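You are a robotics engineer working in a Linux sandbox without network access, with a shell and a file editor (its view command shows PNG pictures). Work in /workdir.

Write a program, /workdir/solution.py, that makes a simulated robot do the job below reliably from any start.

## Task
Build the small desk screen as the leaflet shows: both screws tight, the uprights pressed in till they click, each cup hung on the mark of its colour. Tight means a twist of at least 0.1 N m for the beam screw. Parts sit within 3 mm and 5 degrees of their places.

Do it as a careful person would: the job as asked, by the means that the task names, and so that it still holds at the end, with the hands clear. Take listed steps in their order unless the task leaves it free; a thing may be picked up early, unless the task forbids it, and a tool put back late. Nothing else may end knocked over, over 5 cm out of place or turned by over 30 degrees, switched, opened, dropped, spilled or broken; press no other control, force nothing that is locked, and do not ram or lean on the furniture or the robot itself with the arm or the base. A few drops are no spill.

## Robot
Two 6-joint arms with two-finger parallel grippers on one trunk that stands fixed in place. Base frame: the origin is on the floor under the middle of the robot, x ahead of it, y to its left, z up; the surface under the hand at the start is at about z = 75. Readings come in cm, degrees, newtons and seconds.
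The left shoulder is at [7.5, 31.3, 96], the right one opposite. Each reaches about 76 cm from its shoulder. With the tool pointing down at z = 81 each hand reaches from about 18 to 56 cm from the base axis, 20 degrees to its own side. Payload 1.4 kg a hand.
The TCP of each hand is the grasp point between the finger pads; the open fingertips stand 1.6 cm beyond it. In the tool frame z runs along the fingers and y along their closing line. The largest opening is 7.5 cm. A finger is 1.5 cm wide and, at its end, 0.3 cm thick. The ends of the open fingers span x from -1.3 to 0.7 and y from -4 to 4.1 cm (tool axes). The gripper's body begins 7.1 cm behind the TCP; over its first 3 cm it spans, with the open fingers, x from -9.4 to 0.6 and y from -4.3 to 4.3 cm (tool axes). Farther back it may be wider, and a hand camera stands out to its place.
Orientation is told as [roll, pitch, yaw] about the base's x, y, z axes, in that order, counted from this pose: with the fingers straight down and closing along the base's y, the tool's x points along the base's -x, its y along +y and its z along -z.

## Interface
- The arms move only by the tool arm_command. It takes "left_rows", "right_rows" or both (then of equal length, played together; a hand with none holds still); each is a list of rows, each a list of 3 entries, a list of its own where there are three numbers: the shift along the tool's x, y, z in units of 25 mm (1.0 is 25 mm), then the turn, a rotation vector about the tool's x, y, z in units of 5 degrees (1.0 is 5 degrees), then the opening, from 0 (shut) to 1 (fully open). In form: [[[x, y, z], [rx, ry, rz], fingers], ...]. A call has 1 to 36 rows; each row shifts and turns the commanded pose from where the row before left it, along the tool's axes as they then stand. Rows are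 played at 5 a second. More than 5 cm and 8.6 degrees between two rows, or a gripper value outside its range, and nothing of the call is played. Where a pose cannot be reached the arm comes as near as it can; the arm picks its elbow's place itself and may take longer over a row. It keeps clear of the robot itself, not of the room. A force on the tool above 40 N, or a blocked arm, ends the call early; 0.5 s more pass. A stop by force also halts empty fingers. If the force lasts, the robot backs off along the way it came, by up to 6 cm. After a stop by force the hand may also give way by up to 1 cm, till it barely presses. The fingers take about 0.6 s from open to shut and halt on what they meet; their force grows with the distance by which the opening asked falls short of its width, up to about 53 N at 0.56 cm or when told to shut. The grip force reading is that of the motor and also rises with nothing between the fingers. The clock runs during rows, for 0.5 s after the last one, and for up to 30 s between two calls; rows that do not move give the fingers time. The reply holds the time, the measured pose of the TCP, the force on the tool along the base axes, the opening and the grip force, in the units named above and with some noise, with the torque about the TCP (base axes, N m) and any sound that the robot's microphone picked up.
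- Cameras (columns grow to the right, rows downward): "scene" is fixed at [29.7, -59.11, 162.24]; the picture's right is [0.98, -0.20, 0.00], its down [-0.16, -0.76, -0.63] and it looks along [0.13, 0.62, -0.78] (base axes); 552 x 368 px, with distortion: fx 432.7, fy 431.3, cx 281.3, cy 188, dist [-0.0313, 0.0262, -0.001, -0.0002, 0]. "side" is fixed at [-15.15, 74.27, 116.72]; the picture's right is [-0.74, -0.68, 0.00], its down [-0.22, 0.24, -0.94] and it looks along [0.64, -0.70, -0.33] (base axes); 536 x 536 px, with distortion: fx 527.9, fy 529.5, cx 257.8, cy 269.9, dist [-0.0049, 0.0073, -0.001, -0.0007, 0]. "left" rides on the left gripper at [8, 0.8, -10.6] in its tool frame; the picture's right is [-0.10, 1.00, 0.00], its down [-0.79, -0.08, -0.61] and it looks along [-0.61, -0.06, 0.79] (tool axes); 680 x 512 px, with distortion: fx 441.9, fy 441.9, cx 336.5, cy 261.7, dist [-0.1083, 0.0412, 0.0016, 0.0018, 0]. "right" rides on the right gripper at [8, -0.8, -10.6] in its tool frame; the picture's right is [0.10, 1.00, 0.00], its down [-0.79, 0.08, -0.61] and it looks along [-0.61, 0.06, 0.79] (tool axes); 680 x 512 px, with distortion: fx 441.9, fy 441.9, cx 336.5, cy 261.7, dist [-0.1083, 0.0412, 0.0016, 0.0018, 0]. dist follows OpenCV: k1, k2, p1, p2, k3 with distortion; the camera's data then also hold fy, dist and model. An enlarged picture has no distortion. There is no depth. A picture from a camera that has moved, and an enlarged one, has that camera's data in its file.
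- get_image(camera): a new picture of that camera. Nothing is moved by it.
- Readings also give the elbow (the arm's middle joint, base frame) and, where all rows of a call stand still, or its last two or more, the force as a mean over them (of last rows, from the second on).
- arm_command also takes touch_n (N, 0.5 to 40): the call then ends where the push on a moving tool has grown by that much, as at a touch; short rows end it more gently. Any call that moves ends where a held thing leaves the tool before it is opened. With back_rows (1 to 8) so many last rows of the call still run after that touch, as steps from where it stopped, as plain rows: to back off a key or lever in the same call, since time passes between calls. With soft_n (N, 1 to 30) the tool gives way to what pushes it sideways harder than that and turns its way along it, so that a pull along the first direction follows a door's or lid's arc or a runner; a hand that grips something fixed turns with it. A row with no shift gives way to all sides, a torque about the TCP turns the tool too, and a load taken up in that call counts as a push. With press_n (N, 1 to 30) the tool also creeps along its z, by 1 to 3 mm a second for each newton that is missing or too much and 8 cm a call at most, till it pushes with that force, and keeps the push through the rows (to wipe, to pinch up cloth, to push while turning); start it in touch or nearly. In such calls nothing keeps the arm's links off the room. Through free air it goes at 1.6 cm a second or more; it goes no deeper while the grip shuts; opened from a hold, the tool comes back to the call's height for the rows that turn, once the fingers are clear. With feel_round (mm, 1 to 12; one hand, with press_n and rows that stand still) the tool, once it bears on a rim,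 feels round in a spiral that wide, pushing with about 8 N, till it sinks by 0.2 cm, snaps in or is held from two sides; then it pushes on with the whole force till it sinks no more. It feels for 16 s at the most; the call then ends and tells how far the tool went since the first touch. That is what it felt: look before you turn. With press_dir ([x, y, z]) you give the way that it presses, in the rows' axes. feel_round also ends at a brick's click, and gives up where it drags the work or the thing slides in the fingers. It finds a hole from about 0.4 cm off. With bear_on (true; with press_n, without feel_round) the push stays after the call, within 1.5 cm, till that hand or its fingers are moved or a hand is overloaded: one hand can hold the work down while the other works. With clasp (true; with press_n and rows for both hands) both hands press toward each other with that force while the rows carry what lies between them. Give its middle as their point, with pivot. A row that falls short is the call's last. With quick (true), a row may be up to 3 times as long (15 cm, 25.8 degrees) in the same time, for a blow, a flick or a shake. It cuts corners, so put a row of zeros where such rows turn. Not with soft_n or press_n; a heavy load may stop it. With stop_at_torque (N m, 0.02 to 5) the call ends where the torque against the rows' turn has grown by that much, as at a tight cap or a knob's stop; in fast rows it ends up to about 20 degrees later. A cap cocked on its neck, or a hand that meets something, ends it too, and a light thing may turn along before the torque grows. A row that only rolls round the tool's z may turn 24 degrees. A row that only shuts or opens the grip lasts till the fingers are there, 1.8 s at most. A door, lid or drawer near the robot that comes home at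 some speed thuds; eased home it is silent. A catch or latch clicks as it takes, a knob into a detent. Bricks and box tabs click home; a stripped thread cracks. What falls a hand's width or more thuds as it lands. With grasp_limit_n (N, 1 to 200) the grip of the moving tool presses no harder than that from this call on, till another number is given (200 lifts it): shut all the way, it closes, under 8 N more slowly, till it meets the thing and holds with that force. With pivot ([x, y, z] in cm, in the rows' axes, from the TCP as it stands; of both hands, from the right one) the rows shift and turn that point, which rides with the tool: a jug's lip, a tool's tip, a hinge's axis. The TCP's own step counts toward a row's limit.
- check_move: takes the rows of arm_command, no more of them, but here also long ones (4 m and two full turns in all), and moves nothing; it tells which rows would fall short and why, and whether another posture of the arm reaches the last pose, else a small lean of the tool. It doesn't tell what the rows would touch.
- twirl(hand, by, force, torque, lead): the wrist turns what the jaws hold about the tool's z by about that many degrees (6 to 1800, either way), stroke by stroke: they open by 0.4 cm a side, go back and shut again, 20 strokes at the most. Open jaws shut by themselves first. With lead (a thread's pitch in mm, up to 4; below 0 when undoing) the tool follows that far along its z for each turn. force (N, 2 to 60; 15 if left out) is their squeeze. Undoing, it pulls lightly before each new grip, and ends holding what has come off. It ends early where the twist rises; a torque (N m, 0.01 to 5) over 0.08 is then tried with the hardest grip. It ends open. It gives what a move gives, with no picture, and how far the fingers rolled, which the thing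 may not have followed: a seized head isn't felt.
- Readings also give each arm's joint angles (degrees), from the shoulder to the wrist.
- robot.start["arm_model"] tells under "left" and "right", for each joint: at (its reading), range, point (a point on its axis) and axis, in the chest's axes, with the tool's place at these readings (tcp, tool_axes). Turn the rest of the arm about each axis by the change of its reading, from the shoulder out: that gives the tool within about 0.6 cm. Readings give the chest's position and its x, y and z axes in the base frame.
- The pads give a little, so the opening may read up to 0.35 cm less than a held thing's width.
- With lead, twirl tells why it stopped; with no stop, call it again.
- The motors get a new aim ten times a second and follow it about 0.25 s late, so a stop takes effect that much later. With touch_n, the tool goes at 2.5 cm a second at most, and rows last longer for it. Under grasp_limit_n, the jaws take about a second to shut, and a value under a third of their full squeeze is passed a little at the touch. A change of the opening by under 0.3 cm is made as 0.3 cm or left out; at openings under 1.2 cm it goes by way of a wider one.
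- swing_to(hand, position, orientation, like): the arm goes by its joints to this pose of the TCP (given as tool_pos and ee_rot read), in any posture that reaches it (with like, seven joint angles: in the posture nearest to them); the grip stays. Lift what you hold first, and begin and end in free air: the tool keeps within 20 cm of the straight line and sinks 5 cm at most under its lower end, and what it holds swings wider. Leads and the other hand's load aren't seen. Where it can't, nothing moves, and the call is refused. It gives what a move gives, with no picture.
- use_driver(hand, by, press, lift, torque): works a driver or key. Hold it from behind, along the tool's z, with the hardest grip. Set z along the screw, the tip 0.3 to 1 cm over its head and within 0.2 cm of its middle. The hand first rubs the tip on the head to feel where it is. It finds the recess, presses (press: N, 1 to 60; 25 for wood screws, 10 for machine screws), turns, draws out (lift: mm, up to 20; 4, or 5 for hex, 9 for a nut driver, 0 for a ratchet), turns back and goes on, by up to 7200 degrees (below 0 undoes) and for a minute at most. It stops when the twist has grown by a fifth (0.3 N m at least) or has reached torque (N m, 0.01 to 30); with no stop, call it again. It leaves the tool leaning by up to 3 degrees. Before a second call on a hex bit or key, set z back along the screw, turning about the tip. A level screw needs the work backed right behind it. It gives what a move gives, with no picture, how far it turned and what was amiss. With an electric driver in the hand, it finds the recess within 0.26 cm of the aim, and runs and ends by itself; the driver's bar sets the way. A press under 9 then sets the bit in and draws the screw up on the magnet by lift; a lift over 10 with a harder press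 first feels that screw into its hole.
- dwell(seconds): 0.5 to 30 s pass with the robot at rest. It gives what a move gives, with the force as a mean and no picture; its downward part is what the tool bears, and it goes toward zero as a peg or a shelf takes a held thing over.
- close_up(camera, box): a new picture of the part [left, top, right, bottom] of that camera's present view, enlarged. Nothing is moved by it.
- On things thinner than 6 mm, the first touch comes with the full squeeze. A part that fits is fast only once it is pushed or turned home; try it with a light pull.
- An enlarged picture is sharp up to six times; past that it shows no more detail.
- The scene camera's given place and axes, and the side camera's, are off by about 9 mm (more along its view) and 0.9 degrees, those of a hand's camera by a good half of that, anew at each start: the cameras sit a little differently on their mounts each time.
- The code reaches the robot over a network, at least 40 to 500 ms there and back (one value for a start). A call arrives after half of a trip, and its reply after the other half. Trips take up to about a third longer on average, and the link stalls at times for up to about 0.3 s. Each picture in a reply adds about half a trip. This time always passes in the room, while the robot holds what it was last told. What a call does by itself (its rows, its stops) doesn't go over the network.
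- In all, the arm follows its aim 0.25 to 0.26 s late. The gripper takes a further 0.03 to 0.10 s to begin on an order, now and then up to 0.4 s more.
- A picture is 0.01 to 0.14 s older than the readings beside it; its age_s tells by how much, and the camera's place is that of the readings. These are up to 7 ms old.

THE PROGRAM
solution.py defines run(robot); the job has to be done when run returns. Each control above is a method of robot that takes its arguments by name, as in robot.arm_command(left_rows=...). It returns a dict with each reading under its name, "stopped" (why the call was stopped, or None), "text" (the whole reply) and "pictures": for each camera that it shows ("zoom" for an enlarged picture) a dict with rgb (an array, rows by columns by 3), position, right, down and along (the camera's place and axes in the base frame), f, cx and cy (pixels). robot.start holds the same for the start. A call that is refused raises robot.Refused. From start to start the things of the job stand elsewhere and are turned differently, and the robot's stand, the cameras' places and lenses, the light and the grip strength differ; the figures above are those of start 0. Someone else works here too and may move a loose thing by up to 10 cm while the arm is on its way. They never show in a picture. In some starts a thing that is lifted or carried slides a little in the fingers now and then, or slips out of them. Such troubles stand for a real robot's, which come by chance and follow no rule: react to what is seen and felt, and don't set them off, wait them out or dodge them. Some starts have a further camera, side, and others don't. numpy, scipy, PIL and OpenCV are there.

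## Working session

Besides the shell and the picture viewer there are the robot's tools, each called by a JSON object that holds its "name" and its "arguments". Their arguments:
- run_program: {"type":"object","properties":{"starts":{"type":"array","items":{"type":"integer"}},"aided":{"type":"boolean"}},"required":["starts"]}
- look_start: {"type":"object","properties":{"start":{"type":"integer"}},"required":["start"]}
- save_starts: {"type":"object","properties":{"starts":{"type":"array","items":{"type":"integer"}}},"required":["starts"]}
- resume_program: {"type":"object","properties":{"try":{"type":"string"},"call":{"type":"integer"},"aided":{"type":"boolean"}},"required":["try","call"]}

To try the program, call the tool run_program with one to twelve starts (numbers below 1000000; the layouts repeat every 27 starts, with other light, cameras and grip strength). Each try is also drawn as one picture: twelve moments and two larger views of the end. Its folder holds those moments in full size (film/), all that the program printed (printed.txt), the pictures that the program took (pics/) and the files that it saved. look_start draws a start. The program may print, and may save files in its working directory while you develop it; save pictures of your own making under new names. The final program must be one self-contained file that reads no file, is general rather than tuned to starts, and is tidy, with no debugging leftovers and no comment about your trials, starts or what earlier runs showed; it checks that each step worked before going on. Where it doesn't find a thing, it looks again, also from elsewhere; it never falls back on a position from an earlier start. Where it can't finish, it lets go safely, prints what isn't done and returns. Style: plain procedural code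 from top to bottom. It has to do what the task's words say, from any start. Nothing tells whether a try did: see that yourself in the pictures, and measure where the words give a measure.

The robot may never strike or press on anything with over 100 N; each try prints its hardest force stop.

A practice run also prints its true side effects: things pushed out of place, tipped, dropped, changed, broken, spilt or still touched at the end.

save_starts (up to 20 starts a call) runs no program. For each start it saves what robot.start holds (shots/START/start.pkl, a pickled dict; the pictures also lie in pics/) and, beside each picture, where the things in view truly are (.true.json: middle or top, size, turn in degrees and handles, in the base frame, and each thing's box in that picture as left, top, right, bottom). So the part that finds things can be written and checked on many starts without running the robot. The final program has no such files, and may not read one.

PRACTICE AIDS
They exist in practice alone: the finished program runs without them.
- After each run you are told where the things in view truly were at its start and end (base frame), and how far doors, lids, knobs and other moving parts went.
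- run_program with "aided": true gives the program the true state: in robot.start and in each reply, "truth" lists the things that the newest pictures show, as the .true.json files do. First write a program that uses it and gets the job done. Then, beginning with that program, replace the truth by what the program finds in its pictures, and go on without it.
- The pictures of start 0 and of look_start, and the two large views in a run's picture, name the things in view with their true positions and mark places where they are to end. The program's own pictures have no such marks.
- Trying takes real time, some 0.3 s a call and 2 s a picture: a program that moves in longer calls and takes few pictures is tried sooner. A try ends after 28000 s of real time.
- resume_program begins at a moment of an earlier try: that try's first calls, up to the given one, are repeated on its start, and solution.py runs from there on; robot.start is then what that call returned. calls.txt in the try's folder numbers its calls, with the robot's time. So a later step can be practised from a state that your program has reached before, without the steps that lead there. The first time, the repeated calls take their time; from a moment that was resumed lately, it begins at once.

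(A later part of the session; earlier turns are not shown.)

```bash
cd /workdir/dev; cat mate.py; cat build.py
```

```text
from haul import *
# ---------------------------------------------------------------- putting a part in its seat
# For each kind: the places on it where it first meets what takes it; then, for each narrow place
# that it has to pass, how far above its seat that is and the miss allowed along and about its axes.

SCREW_START = 0.52
TIPS = {"spacer": [(0, 0, 0)], "beam": [(-STUD, 0, 0), (STUD, 0, 0)], "screw": [(0, 0, -2)], "upright": [(0, 0, -1.8)],
        "slat": [(-16.5, 0, 0), (16.5, 0, 0)], "rail": [(-POST, 0, 0), (POST, 0, 0)]}
GATES = {"spacer": [(4.0, [0.05, 0.05, 0.12, 1.2, 1.2, 90])],
         "beam": [(1.0, [0.05, 0.05, 0.12, 1, 0.4, 0.25])],
         "screw": [(2.0, [0.04, 0.04, 0.1, 2, 2, 90])],
         "upright": [(1.8, [0.04, 0.04, 0.12, 0.8, 0.8, 1])],
         "slat": [(1.1, [0.05, 0.08, 0.25, 1.2, 0.7, 0.28]), (0, [0.12, 0.08, 0.25, 1.2, 0.7, 0.28])],
         "rail": [(1.1, [0.06, 0.06, 0.12, 1.5, 0.4, 0.25])],
         "cup": [(1.5, [0.15, 0.06, 0.15, 1, 1.5, 1])]}
SUPPORTS = {"screw": ["beam"], "upright": ["beam"], "slat": UPRIGHTS, "rail": UPRIGHTS, "cup": ["rail"]}


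def tips_of(name):
    return np.array([(0, CUPS[name][1] - LIP, CUPS[name][2] - 1.9)] if name in CUPS else TIPS[kind_of(name)])


def tip_of(name):
    return shift(*np.mean(tips_of(name), 0))


def gates_of(name):
    stack = SEATS["rail"][2, 3] - SEATS[name][2, 3] if name in SLATS else 0
    return [(stack + height, np.array(room)) for height, room in GATES[kind_of(name)]]


def entry_of(name):
    """How high above its seat a part first meets what takes it."""
    return gates_of(name)[0][0]


def seat_of(name):
    """Where a part belongs in the room, going by the parts that take it."""
    supports = SUPPORTS.get(kind_of(name), [])
    if supports == UPRIGHTS:
        left, right = (apply(where(upright), (0, 0, 14.2)) for upright in UPRIGHTS)
        along = unit(right - left)
        across = unit(np.cross(Z, along))
        return pose(np.c_[along, across, np.cross(along, across)], (left + right) / 2) @ inverse(SEATS["rail"]) @ SEATS[name]
    return where(supports[0]) @ inverse(SEATS[supports[0]]) @ SEATS[name] if supports else where("foot") @ SEATS[name]


def seat_miss(name):
    """How the part stands to its seat, in the seat's axes."""
    return gap(seat_of(name), where(name))


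def tip_misses(name):
    """How far each tip of the part is from its place, in the seat's axes."""
    return apply(inverse(seat_of(name)) @ where(name), tips_of(name)) - tips_of(name)


def after_contact(hand):
    """Pressing may have shifted things a little: the arm in its play, the foot on the table, a part in the fingers."""
    loosen((hand, "slack"), np.full(6, 0.1))
    loosen_flat("foot", 0.03, 0.1)
    if held_by(hand):
        loosen_grip(held_by(hand), 0.03, 1.2 if held_by(hand) in SLATS else 0.4)


def post_watcher(robot, hand, name):
    """Bring the other hand's camera to where it sees the part meet its seat."""
    seat, entry = seat_of(name), entry_of(name)
    tips = apply(shift(z=entry + 0.3) @ seat, tips_of(name))
    points = [tip + offset for tip in tips for offset in 1.3 * np.array([X, -X, Y, -Y, 0 * Z])]
    others = reading_for(hand, np.array([tool_for(name, shift(z=up) @ seat) for up in (entry, entry + 3, entry / 2, 0)]))[0]
    span = np.linalg.norm(tips[0] - tips[-1])
    set_grip(robot, OTHER[hand], 0.5)
    for _ in range(2):
        goal = viewpoint(OTHER[hand], points, (15 + span / 2, 42 + span), 20, others, camera_pose(hand)[:3, 2], [name], 2.5)
        if goal is not None and travel(robot, OTHER[hand], goal):
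            return True
    return False


def watch(robot, name, eyes):
    """Look closely at a part and at its seat; tells for each of the two whether it was seen."""
    spots = [(tip, 3.5 if name in SPACERS else 2.5) for tip in apply(where(name), tips_of(name))]
    loosen(name, [0.01, 0.01, 0.01, 0.1, 0.1, 0.1])
    seen = {"part": False, "seat": False}
    for eye in eyes:
        shares = look(robot, eye, ["foot", *SUPPORTS.get(kind_of(name), []), name], spots)
        seen["part"] |= shares[name] > 0
        seen["seat"] |= any(shares[support] > 0 for support in SUPPORTS.get(kind_of(name), ["foot"]))
        trace("  watch", eye, name, list(shares.values()), seat_miss(name), "sd", np.sqrt(np.diag(relative_rates(name, "foot") @ COVER @ relative_rates(name, "foot").T)))  #dbg
    return seen


def shoulder_lines(hand, name):
    """How far each tip of the part moves for one degree of the shoulder."""
    return np.array([joint_rates(arm_frames(hand), shift(*tip))[:3] @ SHOULDER for tip in apply(where(name), tips_of(name))])


def waiting_place(hand, name, height, room, aside=(0, 0)):
    """Where a part waits above a narrow place, so that a turn of the shoulder alone takes its tips through.

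    A long part waits tilted, as its far end will sink faster. A slat that is between the uprights isn't pulled back.
    """
    lines, heights = shoulder_lines(hand, name), tip_misses(name)[:, 2]
    if name in SLATS and heights.min() < entry_of(name) - 0.25:
        heights = np.where(heights < height - 0.25, heights, np.maximum(heights, height + 0.4))
    else:
        level = height - 0.6 * (name in SLATS)
        heights = level + (height + 2 * room[2] - level) * lines[:, 2] / lines[:, 2].max()
    slope = np.degrees((heights[0] - heights[-1]) / max(np.ptp(tips_of(name)[:, 0]), 1))
    back = (heights.mean() - height) * lines.mean(0) / lines[:, 2].mean()
    return shift(*back) @ seat_of(name) @ shift(*aside, height) @ spin(Y, slope)


def line_up(robot, hand, name, eyes, height, room, aside):
    """Hold a part at its waiting place, by turns nudging it and looking; tells whether it is near."""
    tip = tip_of(name)
    for attempt in range(6):
        goal = waiting_place(hand, name, height, room, aside)
        miss = np.linalg.norm(gap(where(name) @ tip, goal @ tip) / room)
        if not still_held(robot, hand, name) or reading_for(hand, tool_for(name, goal))[1] < 0:
            return False
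        if attempt == 5 or attempt and miss < 1.2 + 0.4 * attempt:
            return miss < 4
        if pose_distance(where(name), goal) > 1.2:
            glide(robot, hand, tool_for(name, shift(z=0.2) @ goal), 0.4)
        settle(robot, hand, goal @ tip, PLACE[name] @ tip, room, 14)
        watch(robot, name, eyes)


def dip(robot, hand, name, height):
    """Lower the part by the shoulder alone, till each tip is down to this height above its place or one is far below that."""
    for extra in (0.2, 0.6, 1.0, 1.5, 2.0):
        left = tip_misses(name)[:, 2] - height
        if left.max() < 0.05 or left.min() < (-3 if name in SLATS else -0.7):
            break
        rest, angle = rest_aim(hand, ARM[hand]["read"]), (left / -shoulder_lines(hand, name)[:, 2]).max()
        play(robot, hand, [rest + SHOULDER * (FRICTION + extra + angle / 2)] * 2 + [rest + SHOULDER * angle / 2])
        trace("   dip", extra, seat_miss(name), tip_misses(name)[:, 2])  #dbg
    after_contact(hand)


def fetch(robot, name):
    """Take a part in a way that suits its seat, by way of another place if that makes it easier; tells whether it is in a hand."""
    seat, rise = seat_of(name) @ shift(z=SCREW_START * (name in SCREWS)), entry_of(name) + 2
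    goals, needs = seat @ likenesses(name), (rise, FINE_BEND)
    grasp = best_grasp(name, goals, needs)
    if grasp["appeal"] < COMFORTABLE:
        place, worth = choose_stopover(name, lying_ways(name), seat, needs)
        if worth > max(HOPELESS, grasp["appeal"] + 2):
            if not move_part(robot, name, place):
                return False
            grasp = best_grasp(name, goals, needs)
    if grasp["appeal"] < HOPELESS or not take(robot, name, grasp, max(4, rise - seat_miss(name)[2]) if CARRIER[name] == "foot" else 4):
        return False
    relabel(name, inverse(grasp["goal"]) @ seat)
    return True


def present(robot, hand, name):
    """Hold a part a little above its seat; tells which cameras see it there."""
    staging = shift(0, -2, entry_of(name) + 0.7) if name in CUPS else shift(z=entry_of(name) + 2)
    if not carry(robot, hand, name, seat_of(name) @ staging):
        return []
    eyes = [hand] + [OTHER[hand]] * post_watcher(robot, hand, name)
    if not watch(robot, name, eyes)["seat"]:
        relocate(robot, "foot")
        return []
    glide(robot, hand, tool_for(name, shift(z=0.35) @ waiting_place(hand, name, *gates_of(name)[0])), 0.4)
    return eyes


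def pass_gate(robot, hand, name, eyes, height, room):
    """Bring the tips of a part past a narrow place, trying a little to one side or another where one bears on its rim."""
    depth = 0.5 if name in SLATS else 0.4
    for attempt in range(6):
        misses = tip_misses(name)
        if misses[:, 2].max() < height - depth / 2 or np.ptp(misses[:, 2]) > 3.5:
            break
        in_line = attempt == 0 and height < entry_of(name) and abs(misses[:, 1]).max() < 0.1
        if not in_line and not line_up(robot, hand, name, eyes, height, room, RANDOM.normal(size=2) * 0.06 * (attempt > 1)):
            break
        dip(robot, hand, name, height - depth)
        watch(robot, name, eyes)
        trace("ENTER", name, attempt, height, tip_misses(name), seat_miss(name))  #dbg
    return CARRIER.get(name) == hand and tip_misses(name)[:, 2].max() < height - depth / 2


def lower(robot, hand, name, eyes, height):
    """Lower a part that has entered its seat till it is this high above it, or gets no farther."""
    stalls = 0
    while seat_miss(name)[2] > height + 0.1 and stalls < 2:
        before = seat_miss(name)[2]
        goal = max(before - 1.5, height - 0.1)
        glide(robot, hand, tool_for(name, shift(z=goal) @ seat_of(name)), 0.3, -3 * Z)
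        trace("LOWER", seat_miss(name))  #dbg
        stalls += seat_miss(name)[2] > (before + goal) / 2
    after_contact(hand)
    watch(robot, name, eyes)
from screw import *
# ---------------------------------------------------------------- building the screen


def clicked(reply):
    return any(sound in line for line in reply["text"].split("\n") if line.startswith("heard") for sound in ("snap", "click"))


def push(robot, hand, force, point):
    """Push down with a point of the tool for a moment, and ease off again."""
    read = ARM[hand]["read"]
    rest, lead = rest_aim(hand, read), force_lead(hand, read, -force * Z, point)
    reply = play(robot, hand, [rest + part * lead for part in (0.3, 0.6, 0.85, 1, 1, 1, 1, 0.6, 0.3, 0)])
    trace("PUSH", force, reply[hand + "_ft_force"], ARM[hand]["read"] - read, clicked(reply))  #dbg
    return reply


def press_home(robot, hand, name):
    """Push the upright in the hand down its own axis, harder and harder, till it clicks."""
    return any(clicked(push(robot, hand, force, PLACE[name][:3, 3])) for force in range(14, 43, 4))


def centre_cup(robot, hand, name, eyes):
    """Shift a cup that is hooked over the rail to the middle of its mark, and let it down there."""
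    tip = shift(0, CUPS[name][1] - HOOK / 2, CUPS[name][2])
    for _ in range(4):
        settle(robot, hand, shift(z=0.25) @ seat_of(name) @ tip, PLACE[name] @ tip, [0.05, 0.15, 0.12, 2, 0.8, 2])
        dip(robot, hand, name, 0.05)
        watch(robot, name, eyes)
        if abs(gap(seat_of(name) @ tip, where(name) @ tip)[0]) < 0.1:
            break


def centre_screw(robot, hand, name, eyes):
    """Shift a screw that stands in the beam's hole to the axis of its stud; the beam comes along."""
    for _ in range(3):
        goal = where("foot") @ SEATS[name] @ shift(z=SCREW_START + 0.1)
        trace("CENTRE", gap(goal, where(name)), gap(where("foot") @ SEATS["beam"], where("beam")))  #dbg
        if np.linalg.norm(gap(goal, where(name))[:2]) < 0.08:
            break
        settle(robot, hand, goal, PLACE[name], [0.04, 0.04, 0.12, 2, 2, 90])
        loosen_flat("beam", 0.06, 0.3)
        watch(robot, name, eyes)


def suppose_seated(name, doubt):
    seat = inverse(where("foot")) @ seat_of(name) @ shift(z=SCREW_START * (name in SCREWS))
    relabel(name, spin(Z, -gap(seat, PLACE[name])[5] * (name in SPACERS + SCREWS)))
    suppose(name, "foot", seat, doubt)


def is_seated(robot, name):
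    """Look whether a part that was left in its seat sits right there; of them all, only a cup can have fallen out."""
    tips = apply(where(name), tips_of(name))
    points = [tip + offset for tip in tips for offset in 2.5 * np.array([X, -X, Y, -Y, Z])]
    span = np.linalg.norm(tips[0] - tips[-1])
    for hand in ("left", "right", "left"):
        go_home(robot, OTHER[hand])
        goal = viewpoint(hand, points, (18 + span / 2, 32 + span), 35, skip=[name], margin=2.5)
        if goal is not None and travel(robot, hand, goal) and watch(robot, name, [hand])["part"]:
            trace("CHECK", name, seat_miss(name), tip_misses(name))  #dbg
            room = np.array([1.5, 0.8, 0.6]) if name in SLATS else 0.35
            return (np.maximum(tip_misses(name), -tip_misses(name) * [1, 1, 0]) < room).all() and abs(seat_miss(name)[3:5]).max() < 5
    if name in CUPS:
        find_again(robot, name)
    return name not in CUPS


def put(robot, name):
    """Take a part and leave it in its seat; tells whether it is in."""
    if CARRIER[name] not in HANDS and not fetch(robot, name):
        return False
    hand = CARRIER[name]
    eyes = present(robot, hand, name)
    if not eyes or not all(pass_gate(robot, hand, name, eyes, *gate) for gate in gates_of(name)):
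        return False
    checkpoint("entered_" + name)  #dbg
    height = {"screw": SCREW_START + 0.1, "upright": 0.1, "cup": 0.5}.get(kind_of(name), 0)
    lower(robot, hand, name, eyes, height)
    if not still_held(robot, hand, name) or tip_misses(name)[:, 2].max() > height + 0.6:
        return False
    if name in CUPS:
        centre_cup(robot, hand, name, eyes)
    if name in SCREWS:
        centre_screw(robot, hand, name, eyes)
    if name in UPRIGHTS and not press_home(robot, hand, name):
        return False
    go_home(robot, OTHER[hand])
    let_go(robot, hand, name, "foot")
    loosen(name, [0.15, 0.15, 0.4, 2, 2, 2])
    after_contact(hand)
    suppose_seated(name, [0.03, 0.03, 0.1, 0.5, 0.5, 1] if name in SCREWS else [0.3, 0.15, 0.3, 1.5, 1, 1])
    if name in SCREWS:
        checkpoint("in_" + name)  #dbg
        return tighten(robot, hand, name)
    if not is_seated(robot, name) and name not in UPRIGHTS:
        return False
    if name not in CUPS:
        suppose_seated(name, [0.03, 0.03, 0.03, 0.15, 0.15, 0.7] if name in UPRIGHTS else [0.1, 0.07, 0.03, 0.3, 0.15, 0.3])
    return True


def lift_out(robot, hand):
    """Raise a part that hasn't gone into its seat till it is clear of it."""
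    name = held_by(hand)
    if "foot" in PLACE and np.linalg.norm(seat_miss(name)[:2]) < 3:
        glide(robot, hand, shift(z=max(entry_of(name) + 2 - tip_misses(name)[:, 2].min(), 0)) @ where(hand), 0.4)


def do_step(robot, name):
    """Fit one part, trying again where that fails, and with a fresh grasp every other time; tells whether it is in."""
    for attempt in range(6):
        if name not in PLACE or "foot" not in PLACE:
            break
        done = tighten(robot, "left", name) if name in SCREWS and CARRIER[name] == "foot" else put(robot, name)
        trace("PUT", name, done, [r for r in against_truth() if r[0] == name])  #dbg
        if done:
            return True
        if CARRIER.get(name) in HANDS:
            lift_out(robot, CARRIER[name])
            if attempt % 2 and name not in SCREWS + UPRIGHTS:
                put_aside(robot, CARRIER[name])
    return False


def build(robot, undone):
    """Do the steps in their order, and strike each from the list once it is done."""
    if not survey(robot):
        return
    checkpoint("survey")  #dbg
    clear_the_way(robot)
    if not haul_foot(robot):
        return
    checkpoint("haul")  #dbg
    assemble(robot, undone)


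def assemble(robot, undone):
    while undone:
        trace("=====", undone[0])  #dbg
        if not do_step(robot, undone[0]):
            break
        checkpoint("done_" + undone[0])  #dbg
        undone.pop(0)


def job(robot):
    undone = list(SEATS)
    begin_belief(robot.start)
    begin_driving(robot)
    try:
        build(robot, undone)
    except Exception as trouble:
        trace(__import__("traceback").format_exc())  #dbg
        print("Stopped by", repr(trouble))
    for hand in HANDS:
        put_aside(robot, hand)
        go_home(robot, hand)
    print("Not done: " + ", ".join(undone) if undone else "The desk screen is built.")
```

```bash
cd /workdir/dev; cat survey.py; cat haul.py
```

```text
from look import *
# ---------------------------------------------------------------- looking for things

LAID_OUT = ["foot", "beam", "rail", *CUPS, *SLATS[::-1], *SPACERS, "group"]
ZONES = [("left", 58, 5), ("right", 38, -14), ("left", 60, 33), ("right", 52, -20), ("left", 35, 30)]
TUMBLES = {"spacer": [(X, 0), (X, 90)], "screw": [(X, 83)], "upright": [(X, 90), (Y, 90)], "slat": [(X, 90), (X, 0)],
           "beam": [(X, 0), (X, 90)], "rail": [(X, 0), (X, 90), (X, -90), (X, 180)], "cup": [(X, 0), (X, 90), (Y, 90), (Y, -90)]}


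def lying_ways(name):
    """The ways in which a part can come to lie on the bare table."""
    turns = [spin(*tumble) for tumble in TUMBLES.get(kind_of(name), [(X, 0)])]
    edges = SHAPES[name]["edges"]
    return [shift(z=TABLE - (apply(T, edges[:, :3])[:, 2] - edges[:, 12] * edges[:, 6:9].any(1)).min()) @ T for T in turns]


def search_from(robot, hand, points, distances, wanted, across=None):
    """Look at these points of the table, follow the known things there and search for the wanted ones."""
    goal = viewpoint(hand, points, distances, 55, across=across, margin=2.2)
    if goal is None or not travel(robot, hand, goal):
        return
    view = take_view(robot, hand)
    for name in riders_of(None):
        follow(hand, [view], name, 0.65)
    shades = colour_shades(hand, view)
    for name, ways in wanted.items():
        if name not in PLACE:
            discover(hand, view, shades, name, ways)
    show(hand, [view])  #dbg


def zone_points(x, y, depth=9, width=21):
    return [(x + a * depth, y + b * width, TABLE + 2) for a, b in product((-1, 0, 1), repeat=2)]


def nearer_hand(point):
    hand = "left" if point[1] > 0 else "right"
    return OTHER[hand] if held_by(hand) else hand


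def seek(robot, wanted, zones, rounds=3):
    """Search the zones for things, given with the ways they may lie, and look closer at whatever was only glimpsed."""
    GLIMPSES.clear()
    for number, (hand, points) in enumerate(rounds * zones):
        if all(name in PLACE for name in wanted):
            break
        search_from(robot, hand, points, (30, 60), wanted, None if number < len(zones) else RANDOM.normal(size=3))
        for name in list(wanted) * ((number + 1) % len(zones) == 0):
            for _, place in sorted(GLIMPSES.pop(name, []), key=lambda glimpse: -glimpse[0])[:2]:
                if name not in PLACE:
                    points = apply(place, 1.15 * outer_points(name))
                    search_from(robot, nearer_hand(place[:3, 3]), points[RANDOM.integers(len(points), size=24)], (22, 55), wanted)
    return all(name in PLACE for name in wanted)


def ungroup(base, riders):
    """Tell a thing and the parts that ride on it apart."""
    believe(base, "group", np.eye(4), np.zeros(6))
    attach(base, None)
    forget("group")
    for name, place in riders.items():
        believe(name, base, place, [0.05, 0.05, 0.03, 1, 1, 2] if base == "block" else [0.04, 0.04, 0.04, 0.3, 0.3, 0.3])


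def table_zones():
    return [(hand, zone_points(x, y)) for hand, x, y in ZONES]


def survey(robot):
    """Find all the parts, keeping above whatever may stand on the table."""
    FIXTURES["unseen"] = (np.eye(4), [box((24, -55, TABLE), (80, 60, 93))])
    for hand in HANDS:
        set_grip(robot, hand, 5)
        follow_fingers(hand, take_view(robot, hand))
        set_grip(robot, hand, 0.5)
    SHAPES["group"] = group_shape("block", FITTINGS)
    if not seek(robot, {name: [shift(z=TABLE + 0.6 * (name in SLATS))] for name in LAID_OUT}, table_zones()):
        return False
    ungroup("block", FITTINGS)
    FIXTURES["rest"] = (sorted(map(where, SLATS), key=lambda T: T[0, 3])[1], REST)
    del FIXTURES["unseen"]
    return True


def is_confirmed(robot, name):
    """Look at a thing that was just found from another side, and forget it if it doesn't fit from there."""
    points, hand = apply(where(name), 1.15 * outer_points(name)), nearer_hand(where(name)[:3, 3])
    sight = (where(name) - camera_pose(hand))[:3, 3]
    goal = viewpoint(hand, points[RANDOM.integers(len(points), size=24)], (22, 55), 50, across=sight, skip=[name], margin=2.2)
    if goal is not None and travel(robot, hand, goal):
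        view = take_view(robot, hand)
        for other in riders_of(None):
            if not follow(hand, [view], other, 0.62) and other == name:
                forget(name)
        show(hand, [view])  #dbg
    return name in PLACE


def find_again(robot, name):
    """Search for a thing that is no longer where it was, together with what rides on it; first near that place."""
    last, riders, ways = where(name), riders_of(name), lying_ways(name)
    if CARRIER[name] is None and tilt_of(last) < 8 and name != "foot":
        ways = [shift(z=last[2, 3])] + [way for way in ways if abs(way - shift(z=last[2, 3])).max() > 0.2]
    top = max(apply(where(other), outer_points(other))[:, 2].max() for other in [name, *riders])
    points = apply(last, outer_points(name))
    low, high = points.min(0) - 10, points.max(0) + 10
    FIXTURES["unseen"] = (np.eye(4), [box((*low[:2], TABLE), (*high[:2], TABLE + 7 if CARRIER[name] in HANDS else top))])
    for other in [*riders, name]:
        forget(other)
    target = "group" if riders else name
    SHAPES["group"] = group_shape(name, riders)
    near = zone_points(*last[:2, 3], *(high - low)[:2] / 3)
    zones = [(hand, near) for hand in (nearer_hand(last[:3, 3]), nearer_hand(last[:3, 3] + 20 * Y))]
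    trace("FIND AGAIN", name, last[:3, 3])  #dbg
    for hand in HANDS:
        if not held_by(hand):
            set_grip(robot, hand, 0.5)
    for last_try in (False, False, True):
        found = seek(robot, {target: ways}, zones[:1], 2) or seek(robot, {target: ways}, zones[1:] + table_zones(), 2)
        if not found or last_try or is_confirmed(robot, target):
            break
    if found and riders:
        ungroup(name, riders)
    del FIXTURES["unseen"]
    trace("FOUND", name, found, *([where(name)[:3, 3], tilt_of(where(name)), against_truth()] if found else []))  #dbg
    return found
from handle import *
# ---------------------------------------------------------------- bringing the foot within reach
# Pulled by one stud, the foot trails like a cart whose axle lies TRAIL behind that stud.

TRAIL = 18.0
SITE, SITE_ROOM = np.array([39.5, 1.0, -145.0]), np.array([2.5, 3.0, 14.0])
IN_THE_WAY = ["rail", "beam"] + list(CUPS)
SCREEN = [box((-21, -8, 0), (21, 8, 1)), box((-21, -3, 0), (21, 3, 22))]


def trailing_places(foot, tracks):
    """The foot's places (x, y, yaw) as its stud follows each of the tracks."""
    axle, places = apply(foot, (STUD - TRAIL, 0, 0))[:2], []
    for stud in np.moveaxis(tracks, -2, 0):
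        along = unit(stud - axle)
        axle = stud - TRAIL * along
        places.append(np.concatenate([stud - STUD * along, np.degrees(np.arctan2(along[..., 1:], along[..., :1]))], -1))
    return np.stack(places, -2)


def plan_haul(skip):
    """Places through which the foot can be pulled to the building site, clear of the things that stay."""
    foot = where("foot")
    start, part = stud_of(foot)[:2], np.linspace(0, 1, 25)[1:, None]
    ends = stud_of(flat_poses(SITE))[:2] + RANDOM.normal(size=(1500, 1, 2)) * 3.5
    bends = RANDOM.normal(size=(1500, 1, 2)) * np.linalg.norm(ends - start, axis=-1, keepdims=True) / 6
    places = trailing_places(foot, start + (ends - start) * part + 4 * part * (1 - part) * bends)
    cost = (((places[:, -1] - SITE) / SITE_ROOM) ** 2).sum(1) + (bends[:, 0] ** 2).sum(1) / 20
    places, cost = places[np.argsort(cost)[:200]], np.sort(cost)[:200]
    rim = [(x, y, 0.5) for x in np.linspace(-17, 17, 12) for y in (-5, 5)] + [(x, y, 0.5) for x in (-19, 19) for y in (-2, 2)]
    poses = shift(z=TABLE) @ flat_poses(places[:, 1::2])
    points = np.array(rim) @ poses[..., :3, :3].swapaxes(-1, -2) + poses[..., None, :3, 3]
    nearest = np.min([thing_distance(points, *group).min(-1) for group in surroundings("right", skip + ["foot", "table", "leaflet", "screwdriver"])], 0)
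    cost += 3 * np.maximum(2.5 - nearest.min(1), 0) ** 2 + np.maximum(4 - nearest[:, -1], 0) ** 2
    cost += np.maximum(21 - points[:, -1, :24, 0].min(1), 0) ** 2
    trace("  haul plan", places[cost.argmin(), -1], cost.min(), nearest[cost.argmin()].min())  #dbg
    return shift(z=TABLE) @ flat_poses(places[cost.argmin()])


def swept_space(poses, tool):
    """Spheres that the foot and the hand on its stud pass through."""
    centres, radii = body_spheres(arm_frames("right", reading_for("right", poses @ tool)[0]), 2)
    plate = np.vstack([apply(T, [(x, y, 1) for x in range(-18, 19, 3) for y in (-3, 3)]) for T in poses])
    low = centres[..., 2] - radii < TABLE + 12
    return np.vstack([plate, centres[low]]), np.r_[np.full(len(plate), 2.5), (radii + 0 * low)[low]]


def clear_the_way(robot):
    """Set aside the parts that lie where the foot has to pass."""
    poses = np.vstack([where("foot")[None], plan_haul(IN_THE_WAY)])
    swept = swept_space(poses, choose_grasp("right", "foot", poses[-1:], (0, 0), IN_THE_WAY)["tool"])
    for name in 3 * IN_THE_WAY:
        if name in PLACE and sphere_distance(apply(where(name), outer_points(name)), *swept).min() < 1.2:
            place, worth = choose_stopover(name, lying_ways(name)[:1], poses[-1] @ SEATS[name], (3, FINE_BEND), swept, [(poses[-1], SCREEN)])
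            if worth > HOPELESS:
                move_part(robot, name, place)
            checkpoint("parked_" + name)  #dbg


def stud_of(foot):
    return foot[..., :3, 3] + STUD * foot[..., :3, 0]


def trail_to(stud):
    """The foot's pose once its stud has been pulled straight to this point."""
    track = np.linspace(stud_of(where("foot")), stud, 5)[1:, :2]
    return shift(z=TABLE) @ flat_poses(trailing_places(where("foot"), track)[-1])


def drag_foot(robot, poses):
    """Pull the foot through these poses with the hand that grips its stud, pushing as hard as it takes."""
    tool, force = inverse(where("foot")) @ where("right"), 9.0
    for _ in range(10):
        stud = stud_of(where("foot"))
        ahead = np.linalg.norm(stud_of(poses) - stud, axis=1)
        if ahead[-1] < 1 or ahead.argmin() == len(poses) - 1 or ARM["right"]["width"] < 0.8 or ARM["right"]["lost"]:
            break
        goal = trail_to(stud_of(poses[np.flatnonzero(ahead < max(3.5, ahead.min() + 1)).max()]))
        heading = unit(stud_of(goal) - stud)
        glide(robot, "right", goal @ tool, 0.7, force * heading)
        reached = stud_of(where("right") @ inverse(tool))
        force = min(force + 1.5 * (stud_of(goal) - reached) @ heading, 22)
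        PLACE["foot"] = trail_to(reached)
        loosen_flat("foot", 0.8, 3)
        loosen(("right", "slack"), [0.2, 0.2, 0.2, 0.6, 0.6, 0.3])
        look(robot, "right", ["foot"])
        trace("  haul", where("foot")[:2, 3], yaw_of(where("foot")), "force", force, "slip", gap(where("foot") @ tool, where("right")), ARM["right"]["width"])  #dbg


def haul_foot(robot):
    """Pull the foot by its right stud, a stretch at a time, to where both hands can work on it."""
    for _ in range(10):
        poses = plan_haul([])
        lengths = np.linalg.norm(stud_of(poses) - stud_of(where("foot")), axis=1)
        if lengths[-1] < 2:
            return True
        poses = poses[lengths < 0.01 + lengths[-1] / np.ceil(lengths[-1] / 13)]
        grasp = choose_grasp("right", "foot", shift(-5) @ poses[-1:], (0, 0))
        if reach_for(robot, "foot", grasp):
            if grip(robot, "foot", grasp):
                drag_foot(robot, poses)
            let_go(robot, "right", "foot", None)
            loosen_flat("foot", 0.5, 2)
            if not is_there(robot, "right", "foot"):
                relocate(robot, "foot")
        if "foot" not in PLACE:
            break
    return False
```

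```bash
cd /workdir/dev; cat find.py; cat screw.py
```

```text
from belief import *
# ---------------------------------------------------------------- finding and following things in pictures
# A colour is told against the table's: log red over green, log blue over green, log brightness,
# then how far its hue and its brightness may stray.

COLOURS = {"grey": (-0.16, 0.20, 0.12, 0.07, 0.35), "white": (-0.15, 0.23, 0.58, 0.07, 0.3), "dark": (-0.17, 0.27, -0.55, 0.08, 0.6),
           "teal": (-0.69, 0.24, 0, 0.2, 0.7), "brown": (0.13, 0.08, -0.13, 0.06, 0.5), "beige": (-0.09, 0.11, 0.44, 0.06, 0.3),
           "wood": (0.11, -0.11, 0.14, 0.07, 0.4), "blue": (-0.72, 0.77, 0.1, 0.3, 1), "yellow": (0.08, -1.1, 0.2, 0.5, 1),
           "red": (0.9, 0.14, 0.2, 0.35, 1), "slate": (-0.17, 0.25, -0.35, 0.09, 0.9)}
TABLE_TOP = np.array([[17, -55], [82, 68]])
FURNITURE = {"table": box((19, -90, 60), (100, 90, TABLE)), "shelf": box((-40, -70, 60), (14.5, 70, 90.5)),
             "trunk": box((-40, -15, 60), (9, 15, 150)), "leaflet": box((67, -40, TABLE), (95, 11, 108)),
             "screwdriver": box((60, -44, TABLE), (70, -12, 78.3))}
GLIMPSES = {}
FIT_FLOOR = np.diag(np.repeat([0.008, 0.03], 3) ** 2)
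END_ON_DOUBT = np.diag(np.square([0.5, 0.02, 0.4, 1, 1.5, 0.1]))


def solids_in_view(hand, skip=()):
    """Everything that may hide something, in the axes of this hand's camera."""
    solids = [solid for other in HANDS for solid in body_solids(arm_frames(other), ARM[other]["width"], other != hand)]
    for name in PLACE:
        if name not in skip:
            T = where(name)
            solids += [(T,) + solid for solid in SHAPES[name]["solids"]]
    to_camera = inverse(camera_pose(hand))
    return [(to_camera @ solid[0],) + solid[1:] for solid in solids]


def rays_through(view, pixels):
    lens = np.array([[view["f"][0], 0, view["centre"][0]], [0, view["f"][1], view["centre"][1]], [0, 0, 1]])
    flat = cv2.undistortPoints(np.asarray(pixels, float)[:, None, :], lens, view["dist"])[:, 0]
    return np.c_[flat, np.ones(len(flat))]


def points_at_height(camera, rays, height):
    rays = rays @ camera[:3, :3].T
    return camera[:3, 3] + rays * ((height - camera[2, 3]) / np.minimum(rays[:, 2], -0.05))[:, None]


def on_table(points):
    return ((points[..., :2] > TABLE_TOP[0]) & (points[..., :2] < TABLE_TOP[1])).all(-1)


def bare_pixels(hand, view):
    """A mask, at a quarter of the size, of where no known thing stands before the table, and one of the table itself."""
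    rows, columns = np.mgrid[2:view["size"][1]:4, 2:view["size"][0]:4]
    camera = camera_pose(hand)
    points = points_at_height(camera, rays_through(view, np.c_[columns.ravel(), rows.ravel()]), TABLE)
    furniture = [(inverse(camera),) + FURNITURE[key] for key in ("shelf", "leaflet")]
    bare = ~hidden(apply(inverse(camera), points), solids_in_view(hand) + furniture)
    return bare.reshape(rows.shape), (bare & on_table(points)).reshape(rows.shape)


def colour_shades(hand, view):
    """The picture's colours against the table's, at a quarter of the size."""
    level = np.log(cv2.blur(view["smooth"], (3, 3))[2::4, 2::4] + 3)
    shades = np.dstack([level[..., 0] - level[..., 1], level[..., 2] - level[..., 1], level.max(2)])
    table = bare_pixels(hand, view)[1]
    return shades - np.median(shades[table] if table.sum() > 200 else shades.reshape(-1, 3), axis=0)


def colour_match(shades, colour):
    red, blue, bright, hue_room, bright_room = COLOURS[colour]
    miss = (((shades - (red, blue, bright)) / (hue_room, hue_room, bright_room)) ** 2).sum(-1)
    return 1 / (1 + (miss / 2) ** 2)


def quarter_lookup(image, at):
    u, v = np.moveaxis(np.clip(at / 4, 0, np.array(image.shape[1::-1]) - 1).astype(int), -1, 0)
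    return image[v, u]


def pose_scores(view, bare, matches, outline, rows, poses, width):
    """How well edges and colours bear out each of many poses, given in the camera's axes."""
    R, p = poses[:, :3, :3].transpose(0, 2, 1), poses[:, None, :3, 3]
    sight = unit(-p @ poses[:, :3, :3] - rows[:, :3])
    round_side = ~rows[:, 6:9].any(1)
    facing = round_side | (np.maximum((sight * rows[:, 6:9]).sum(-1), (sight * rows[:, 9:12]).sum(-1)) > 0.04)
    out = np.where(round_side[:, None], unit(np.cross(rows[:, 3:6], sight)), unit(rows[:, 6:9] + rows[:, 9:12]))
    points, tangent = (rows[:, :3] + rows[:, 12:13] * out) @ R + p, rows[:, 3:6] @ R
    at = project(view, points)
    along = tangent[..., :2] * points[..., 2:] - points[..., :2] * tangent[..., 2:]
    near = 1 / (1 + (edge_misses(view, at, along[..., ::-1] * [-1, 1]) / width) ** 2)
    shown = ((at > 0) & (at < view["size"])).all(-1) & quarter_lookup(bare, at)
    weight = facing * abs(rows[:, 13])
    edge_score = (np.where(shown, near, 0.35) * weight).sum(1) / weight.sum(1)
    colour_score = 0
    for colour, spots, share in outline["patches"]:
        at = project(view, spots @ R + p)
        shown = ((at > 0) & (at < view["size"])).all(-1) & quarter_lookup(bare, at)
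        colour_score += share * np.where(shown, quarter_lookup(matches[colour], at), 0.3).mean(1)
    return edge_score * colour_score / sum(share for _, _, share in outline["patches"])


def likely_places(hand, view, shades, bare, name, rest):
    """The best few places for a thing that lies as the pose rest says, but anywhere and turned any way."""
    outline, camera = SHAPES[name], camera_pose(hand)
    matches = {colour: colour_match(shades, colour) * bare for colour, _, _ in outline["patches"]}
    colour, spots, _ = outline["patches"][0]
    pixels = np.argwhere(matches[colour] > 0.5)[:, ::-1] * 4 + 2
    if len(pixels) < 6:
        return []
    spots = apply(rest, spots[RANDOM.integers(len(spots), size=3000)])
    hits = points_at_height(camera, rays_through(view, pixels[RANDOM.integers(len(pixels), size=3000)]), spots[:, 2])
    yaws = RANDOM.uniform(-180, 180, 3000)
    guesses = np.c_[(hits - (flat_poses(np.c_[0 * hits[:, :2], yaws])[:, :3, :3] @ spots[..., None])[..., 0])[:, :2], yaws]
    guesses = guesses[on_table(guesses)]
    if len(guesses) < 30:
        return []
    rows = outline["edges"][RANDOM.permutation(len(outline["edges"]))[:110]]
    length = np.ptp(apply(rest, rows[:, :3])[:, :2], axis=0).max()
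    scores = pose_scores(view, bare, matches, outline, rows[:50], inverse(camera) @ flat_poses(guesses) @ rest, 10)
    guesses = guesses[np.argsort(-scores)[:24]]
    for stride, width in ((2, 8), (1.5, 6), (1, 5), (0.6, 4), (0.4, 3), (0.2, 3)):
        steps = RANDOM.normal(size=(24, 30, 3)) * RANDOM.uniform(0.1, 1, (24, 30, 3)) * stride * [max(1, length / 12), 1, 120 / length]
        steps[:, 0] = 0
        steps[..., :2] = steps[..., :2] @ flat_poses(guesses)[:, :2, :2].transpose(0, 2, 1)
        tries = guesses[:, None, :] + steps
        scores = pose_scores(view, bare, matches, outline, rows, inverse(camera) @ flat_poses(tries.reshape(-1, 3)) @ rest, width)
        scores = scores.reshape(24, 30)
        guesses, scores = tries[np.arange(24), scores.argmax(1)], scores.max(1)
    best = []
    for k in np.argsort(-scores):
        distinct = all(np.hypot(*(guesses[k] - other)[:2]) > 1.5 or abs(wrap(guesses[k][2] - other[2], outline["period"] or 1)) > 20 for other in best)
        if scores[k] > max(0.2, 0.7 * scores.max()) and distinct:
            best.append(guesses[k])
    trace("   likely", name, scores.max(), best[:3])  #dbg
    return [flat_poses(guess) @ rest for guess in best[:3]]


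def camera_rates(hand, name):
    rates = error_rates(hand)
    rates[:, SLOT[hand, "mount"]] = carry_over(camera_pose(hand))
    return carry_over(inverse(where(name))) @ (error_rates(name) - rates)


def softened(fit, doubt):
    """A fit whose information allows for errors of this covariance, which its pictures don't show."""
    factor = np.linalg.inv(np.eye(6) + fit["matrix"] @ doubt)
    return {**fit, "matrix": factor @ fit["matrix"], "vector": factor @ fit["vector"]}


def fit_outline(views, outline, expected, rates, solids, widening=0, floor=FIT_FLOOR):
    """Fit an outline to the pictures near where the filter expects it, without changing the filter."""
    cover = rates @ COVER @ rates.T + floor + widening
    T = search_pose(views, outline, expected, cover, solids, RANDOM)
    T, matrix, vector, share, count = refine_pose(views, outline, T, expected, cover, solids)
    move = gap(expected, T)
    return softened({"rates": rates, "matrix": matrix, "vector": vector + matrix @ move, "pose": T,
                     "share": share, "count": count, "surprise": move @ np.linalg.solve(cover, move)}, floor)


def is_end_on(hand, name):
    """A hand's camera sees the slat in that hand end on, and can't tell its height or its tilt."""
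    return name in SLATS and CARRIER[name] == hand


def fit_thing(hand, views, name, widening=0):
    """Fit a thing, as one piece with the parts that ride on it."""
    riders, expected = riders_of(name), inverse(camera_pose(hand)) @ where(name)
    floor = FIT_FLOOR * (6 if riders else 1) + END_ON_DOUBT * is_end_on(hand, name)
    return fit_outline(views, group_shape(name, riders), expected, camera_rates(hand, name), solids_in_view(hand, [name, *riders]), widening, floor)


def colour_fit(hand, view, shades, name, T):
    """For a thing at T (in the camera's axes): how well its worst patch has its colour, and whether all are in plain sight."""
    solids, matches, plain = solids_in_view(hand, [name]), [], True
    for colour, spots, _ in SHAPES[name]["patches"]:
        points = apply(T, spots)
        shown = in_picture(view, points, 8) & ~hidden(points, solids)
        plain &= shown.mean() > 0.7 and unit(points.mean(0)) @ camera_pose(hand)[2, :3] < -0.5
        if shown.mean() > 0.3:
            matches.append(colour_match(quarter_lookup(shades, project(view, points[shown])), colour).mean())
    return min(matches, default=1.0), plain


def follow(hand, views, name, least=0.5, may_slip=False):
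    """Correct the filter by what the pictures show of a thing; tells the share of its outline that was there.

    Where it may have slipped, in the fingers or on the table, a clearly better fit farther off is taken.
    """
    fit = fit_thing(hand, views, name)
    may_slip = may_slip and CARRIER[name] in (None, *HANDS) and not is_end_on(hand, name)
    if may_slip and fit["count"] >= 12 and (fit["share"] < 0.75 or fit["surprise"] > 25):
        slip = grip_slip(name, 0.6, 5) if CARRIER[name] else flat_slip(name, 0.8, 4)
        wide = max((fit_thing(hand, views, name, size * slip) for size in (0.1, 1)), key=lambda trial: trial["share"])
        if wide["count"] >= 20 and wide["share"] > max(0.67, 0.12 + fit["share"] * (fit["surprise"] < 40)):
            trace("  SLIPPED", hand, name, fit["share"], fit["surprise"], wide["share"], gap(inverse(camera_pose(hand)) @ where(name), wide["pose"]))  #dbg
            COVER[SLOT[name], SLOT[name]] += slip
            loosen_arms(0.12)
            fit = wide
    good = fit["count"] >= 12 and fit["share"] >= least and fit["surprise"] < 40
    trace("   follow", hand, name, fit["count"], fit["share"], fit["surprise"], gap(inverse(camera_pose(hand)) @ where(name), fit["pose"]), "" if good else "REJECT") if fit["count"] else 0  #dbg
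    if good:
        learn(fit["rates"], fit["matrix"], fit["vector"])
    return fit["share"] if good else 0.0


def follow_fingers(hand, view):
    """The fingers in a hand's own picture tell how its camera sits on the mount."""
    expected, rates = inverse(ARM[hand]["mount"]), np.zeros((6, len(COVER)))
    rates[:, SLOT[hand, "mount"]] = -carry_over(ARM[hand]["mount"])
    fit = fit_outline([view], finger_outline(hand, ARM[hand]["width"]), expected, rates, [])
    trace("   fingers", hand, fit["count"], fit["share"], fit["surprise"], gap(camera_mount(hand), inverse(fit["pose"])))  #dbg
    if fit["share"] > 0.5:
        fit = softened(fit, 25 * FIT_FLOOR)
        learn(rates, fit["matrix"], fit["vector"])


def believe_lying(name, place, may_lean):
    """Believe in a thing at about this place; one that has fallen may lean on another."""
    believe(name, None, place, np.zeros(6))
    loosen_flat(name, 2.5, 5)
    if may_lean:
        size = np.ptp(SHAPES[name]["edges"][:, :3], axis=0)
        loosen(name, [0.3, 0.3, 0.5, min(12, 80 / size[1:].max()), min(12, 80 / size[::2].max()), 1])


def discover(hand, view, shades, name, rests):
    """Search a picture for a thing whose place is not known, and believe in it if outline and colours fit.

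    A thing that fits but is not all in plain sight is only noted among the glimpses.
    """
    bare, best = bare_pixels(hand, view)[0], (0.55, None, None, False)
    places = [place for rest in rests for place in likely_places(hand, view, shades, bare, name, rest)]
    if name in CUPS and places:
        places += [places[0] @ shift(y=-HOOK / 2) @ spin(Z, angle) @ shift(y=HOOK / 2) for angle in (90, 180, 270)]
    for place in places:
        believe_lying(name, place, len(rests) > 1)
        rates, sight = camera_rates(hand, name), unit((inverse(place) @ camera_pose(hand))[:3, 3])
        across = np.zeros((6, 6))
        across[:3, :3] = (np.eye(3) - np.outer(sight, sight)) / 0.7 ** 2
        cover = rates @ COVER @ rates.T + FIT_FLOOR
        fit = fit_thing(hand, [view], name, np.linalg.inv(np.linalg.inv(cover) + across) - cover)
        colour, plain = colour_fit(hand, view, shades, name, fit["pose"])
        merit = fit["share"] * min(1, 0.5 + colour) * (fit["surprise"] < 25) * (fit["count"] >= 10)
        trace("   discover", name, place[:2, 3], yaw_of(place), tilt_of(place), fit["count"], "share", fit["share"], "colour", colour, plain, fit["surprise"], "merit", merit)  #dbg
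        sure = plain and fit["count"] > 20 and merit > 0.7 + 3 / fit["count"]
        best = max(best, (merit - 0.06 * (tilt_of(place) > 45), place, fit, sure), key=lambda entry: entry[0])
        forget(name)
    merit, place, fit, sure = best
    if sure:
        believe_lying(name, place, len(rests) > 1)
        learn(fit["rates"], fit["matrix"], fit["vector"])
    elif fit:
        GLIMPSES.setdefault(name, []).append((merit * fit["count"] ** 0.3, place))
from mate import *
# ---------------------------------------------------------------- turning a screw with the fingers
# The tool leans so that its fingertips are right under the wrist, which can then roll it round the screw by itself.

TIGHT, WRIST_DRAG = 0.13, 0.05
LONG_STROKE, SHORT_STROKE = (84, 28, -28, -84), (27, 9, -9, -27)
RUNNING_TWISTS = []
HEAD_GRASP = grasp_pose((0, 0, 0), 0, 11) @ shift(-0.25, 0, -1.65)


def wrist_stroke(hand, read, rolls):
    """Readings that follow on from read, with the wrist at each of the rolls and the fingertips in their place."""
    pivot, reads = inverse(HEAD_GRASP), []
    goal = (arm_frames(hand, read)[6] @ pivot)[:3, 3]
    for roll in rolls:
        read = np.r_[read[:5], roll]
        for _ in range(4):
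            frames = arm_frames(hand, read)
            point = (frames[6] @ pivot)[:3, 3]
            read[3:5] += np.linalg.solve(joint_rates(frames, shift(*point))[:2, 3:5], (goal - point)[:2])
        reads.append(read)
    return np.array(reads)


def stroke_start(hand, name, height, roll):
    """The tool's pose at which a stroke begins, with the fingertips this high above the beam."""
    head = seat_of(name)[:3, 3] + (height + 0.22) * Z
    out = head - BASE[hand]
    middle = reading_for(hand, flat_pose(*head[:2], np.degrees(np.arctan2(out[1], out[0])), head[2]) @ HEAD_GRASP)[0]
    return arm_frames(hand, wrist_stroke(hand, middle, [roll])[0])[6]


def roll_to(robot, hand, roll, push=0 * Z):
    read = ARM[hand]["read"]
    return track(robot, hand, wrist_stroke(hand, read, np.linspace(read[5], roll, 3 + int(abs(roll - read[5]) / 8))[1:]), push)


def loosen_beam(name):
    """Allow for the beam's having tilted and swung about this screw."""
    spread = carry_over(inverse(SEATS["beam"]) @ SEATS[name]) * [0.05, 0.05, 0.1, 0.5, 2.5, 3.5]
    COVER[SLOT["beam"], SLOT["beam"]] += spread @ spread.T


def beam_is_raised():
    return tip_misses("beam")[:, 2].max() > 0.4


def watch_head(robot, hand, name):
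    """Look how far a screw still stands out of the beam, and whether the first one has jolted the beam."""
    loosen(name, [0, 0, 0.05, 0, 0, 0])
    if look(robot, hand, ["foot", "beam", name], small_spot(name))["beam"] < 0.7 and name == SCREWS[0]:
        loosen_beam(name)
        look(robot, hand, ["beam", "foot", name], small_spot(name))
        trace("BEAM DOUBT", seat_miss("beam"), tip_misses("beam"))  #dbg


def square_beam(robot, name):
    """Guide the beam from side to side between loose fingers, so that an end that rides on its stud drops over it."""
    grasp = best_grasp("beam", seat_of("beam")[None], ROUGH)
    hand = grasp["hand"]
    if grasp["appeal"] > HOPELESS and reach_for(robot, "beam", grasp):
        for aside, spare in ((0, 1.5), (0, 0.3), (0.4, 0.3), (-0.4, 0.3), (0, 0.3), (0, 1.5)):
            set_grip(robot, hand, grasp["width"] + spare)
            glide(robot, hand, seat_of("beam") @ shift(0, aside, 0.5) @ grasp["tool"], 0.1)
        draw_back(robot, hand)
        after_contact(hand)
        loosen_beam(name)
        look(robot, hand, ["beam", "foot"])
        trace("SQUARED", seat_miss("beam"), tip_misses("beam"))  #dbg
        go_home(robot, hand)


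def pinch_head(robot, hand, name, roll):
    """Set the fingertips on the beam beside a screw's head, with the wrist at this roll, and shut them."""
    roll_to(robot, hand, roll)
    take_aim(robot, hand)
    watch_head(robot, hand, name)
    goal = stroke_start(hand, name, 0.08, roll)
    tip = inverse(goal) @ shift(*(goal @ inverse(HEAD_GRASP))[:3, 3])
    settle(robot, hand, goal @ tip, tip, [0.1, 0.1, 0.1, 3, 3, 10], 6)
    play(robot, hand, [rest_aim(hand, ARM[hand]["read"]) + SHOULDER * (FRICTION + 0.6)] * 2)
    set_grip(robot, hand, 0)


def turn_head(robot, hand, name, rolls):
    """Pinch the head and turn it from the first of the rolls to the last; gives the twist that is felt at each of the others."""
    pinch_head(robot, hand, name, rolls[0])
    twists = []
    for roll in rolls[1:]:
        if 0.75 < ARM[hand]["width"] < 1.2 and not ARM[hand]["lost"]:
            reply = roll_to(robot, hand, roll, -3.5 * Z)
            lever = (where(hand) - seat_of(name))[:3, 3] / 100
            twists.append(reply[hand + "_ft_torque"][2] + np.cross(lever, reply[hand + "_ft_force"])[2])
    PLACE[name] = PLACE[name] @ shift(z=-np.clip((rolls[0] - ARM[hand]["read"][5]) / 3600, 0, max(seat_miss(name)[2], 0)))
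    trace("STROKE", "h", seat_miss(name)[2], screws_truth(), "w", ARM[hand]["width"], np.array(twists), "head", apply(inverse(where(hand)), seat_of(name)[:3, 3]))  #dbg
    relax(robot, hand)
    set_grip(robot, hand, 2.6)
    take_aim(robot, hand)
    after_contact(hand)
    return np.array(twists)


def tighten(robot, hand, name):
    """Turn a screw down till its head is on the beam and, in three strokes, resists with more than the twist asked for."""
    if beam_is_raised():
        square_beam(robot, name)
    ARM[hand]["grip"] = 2.6
    if not travel_to(robot, hand, stroke_start(hand, name, 2.5, LONG_STROKE[0])):
        return False
    watch_head(robot, hand, name)
    glide(robot, hand, stroke_start(hand, name, 0.4, LONG_STROKE[0]), 0.4)
    near, firm, empty = False, 0, 0
    for _ in range(26):
        twists = turn_head(robot, hand, name, SHORT_STROKE if near else LONG_STROKE)
        empty = 0 if len(twists) else empty + 1
        if seat_miss(name)[2] > 0.2:
            RUNNING_TWISTS.extend(twists)
        elif len(twists) > 1:
            excess = twists.max() - np.median(RUNNING_TWISTS + [WRIST_DRAG])
            firm, near = firm + (excess > TIGHT), excess > 0.6 * TIGHT
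        if firm == 3 or empty == 3 or beam_is_raised():
            break
    glide(robot, hand, shift(z=3) @ where(hand), 0.6)
    return firm > 0 and not beam_is_raised()
```

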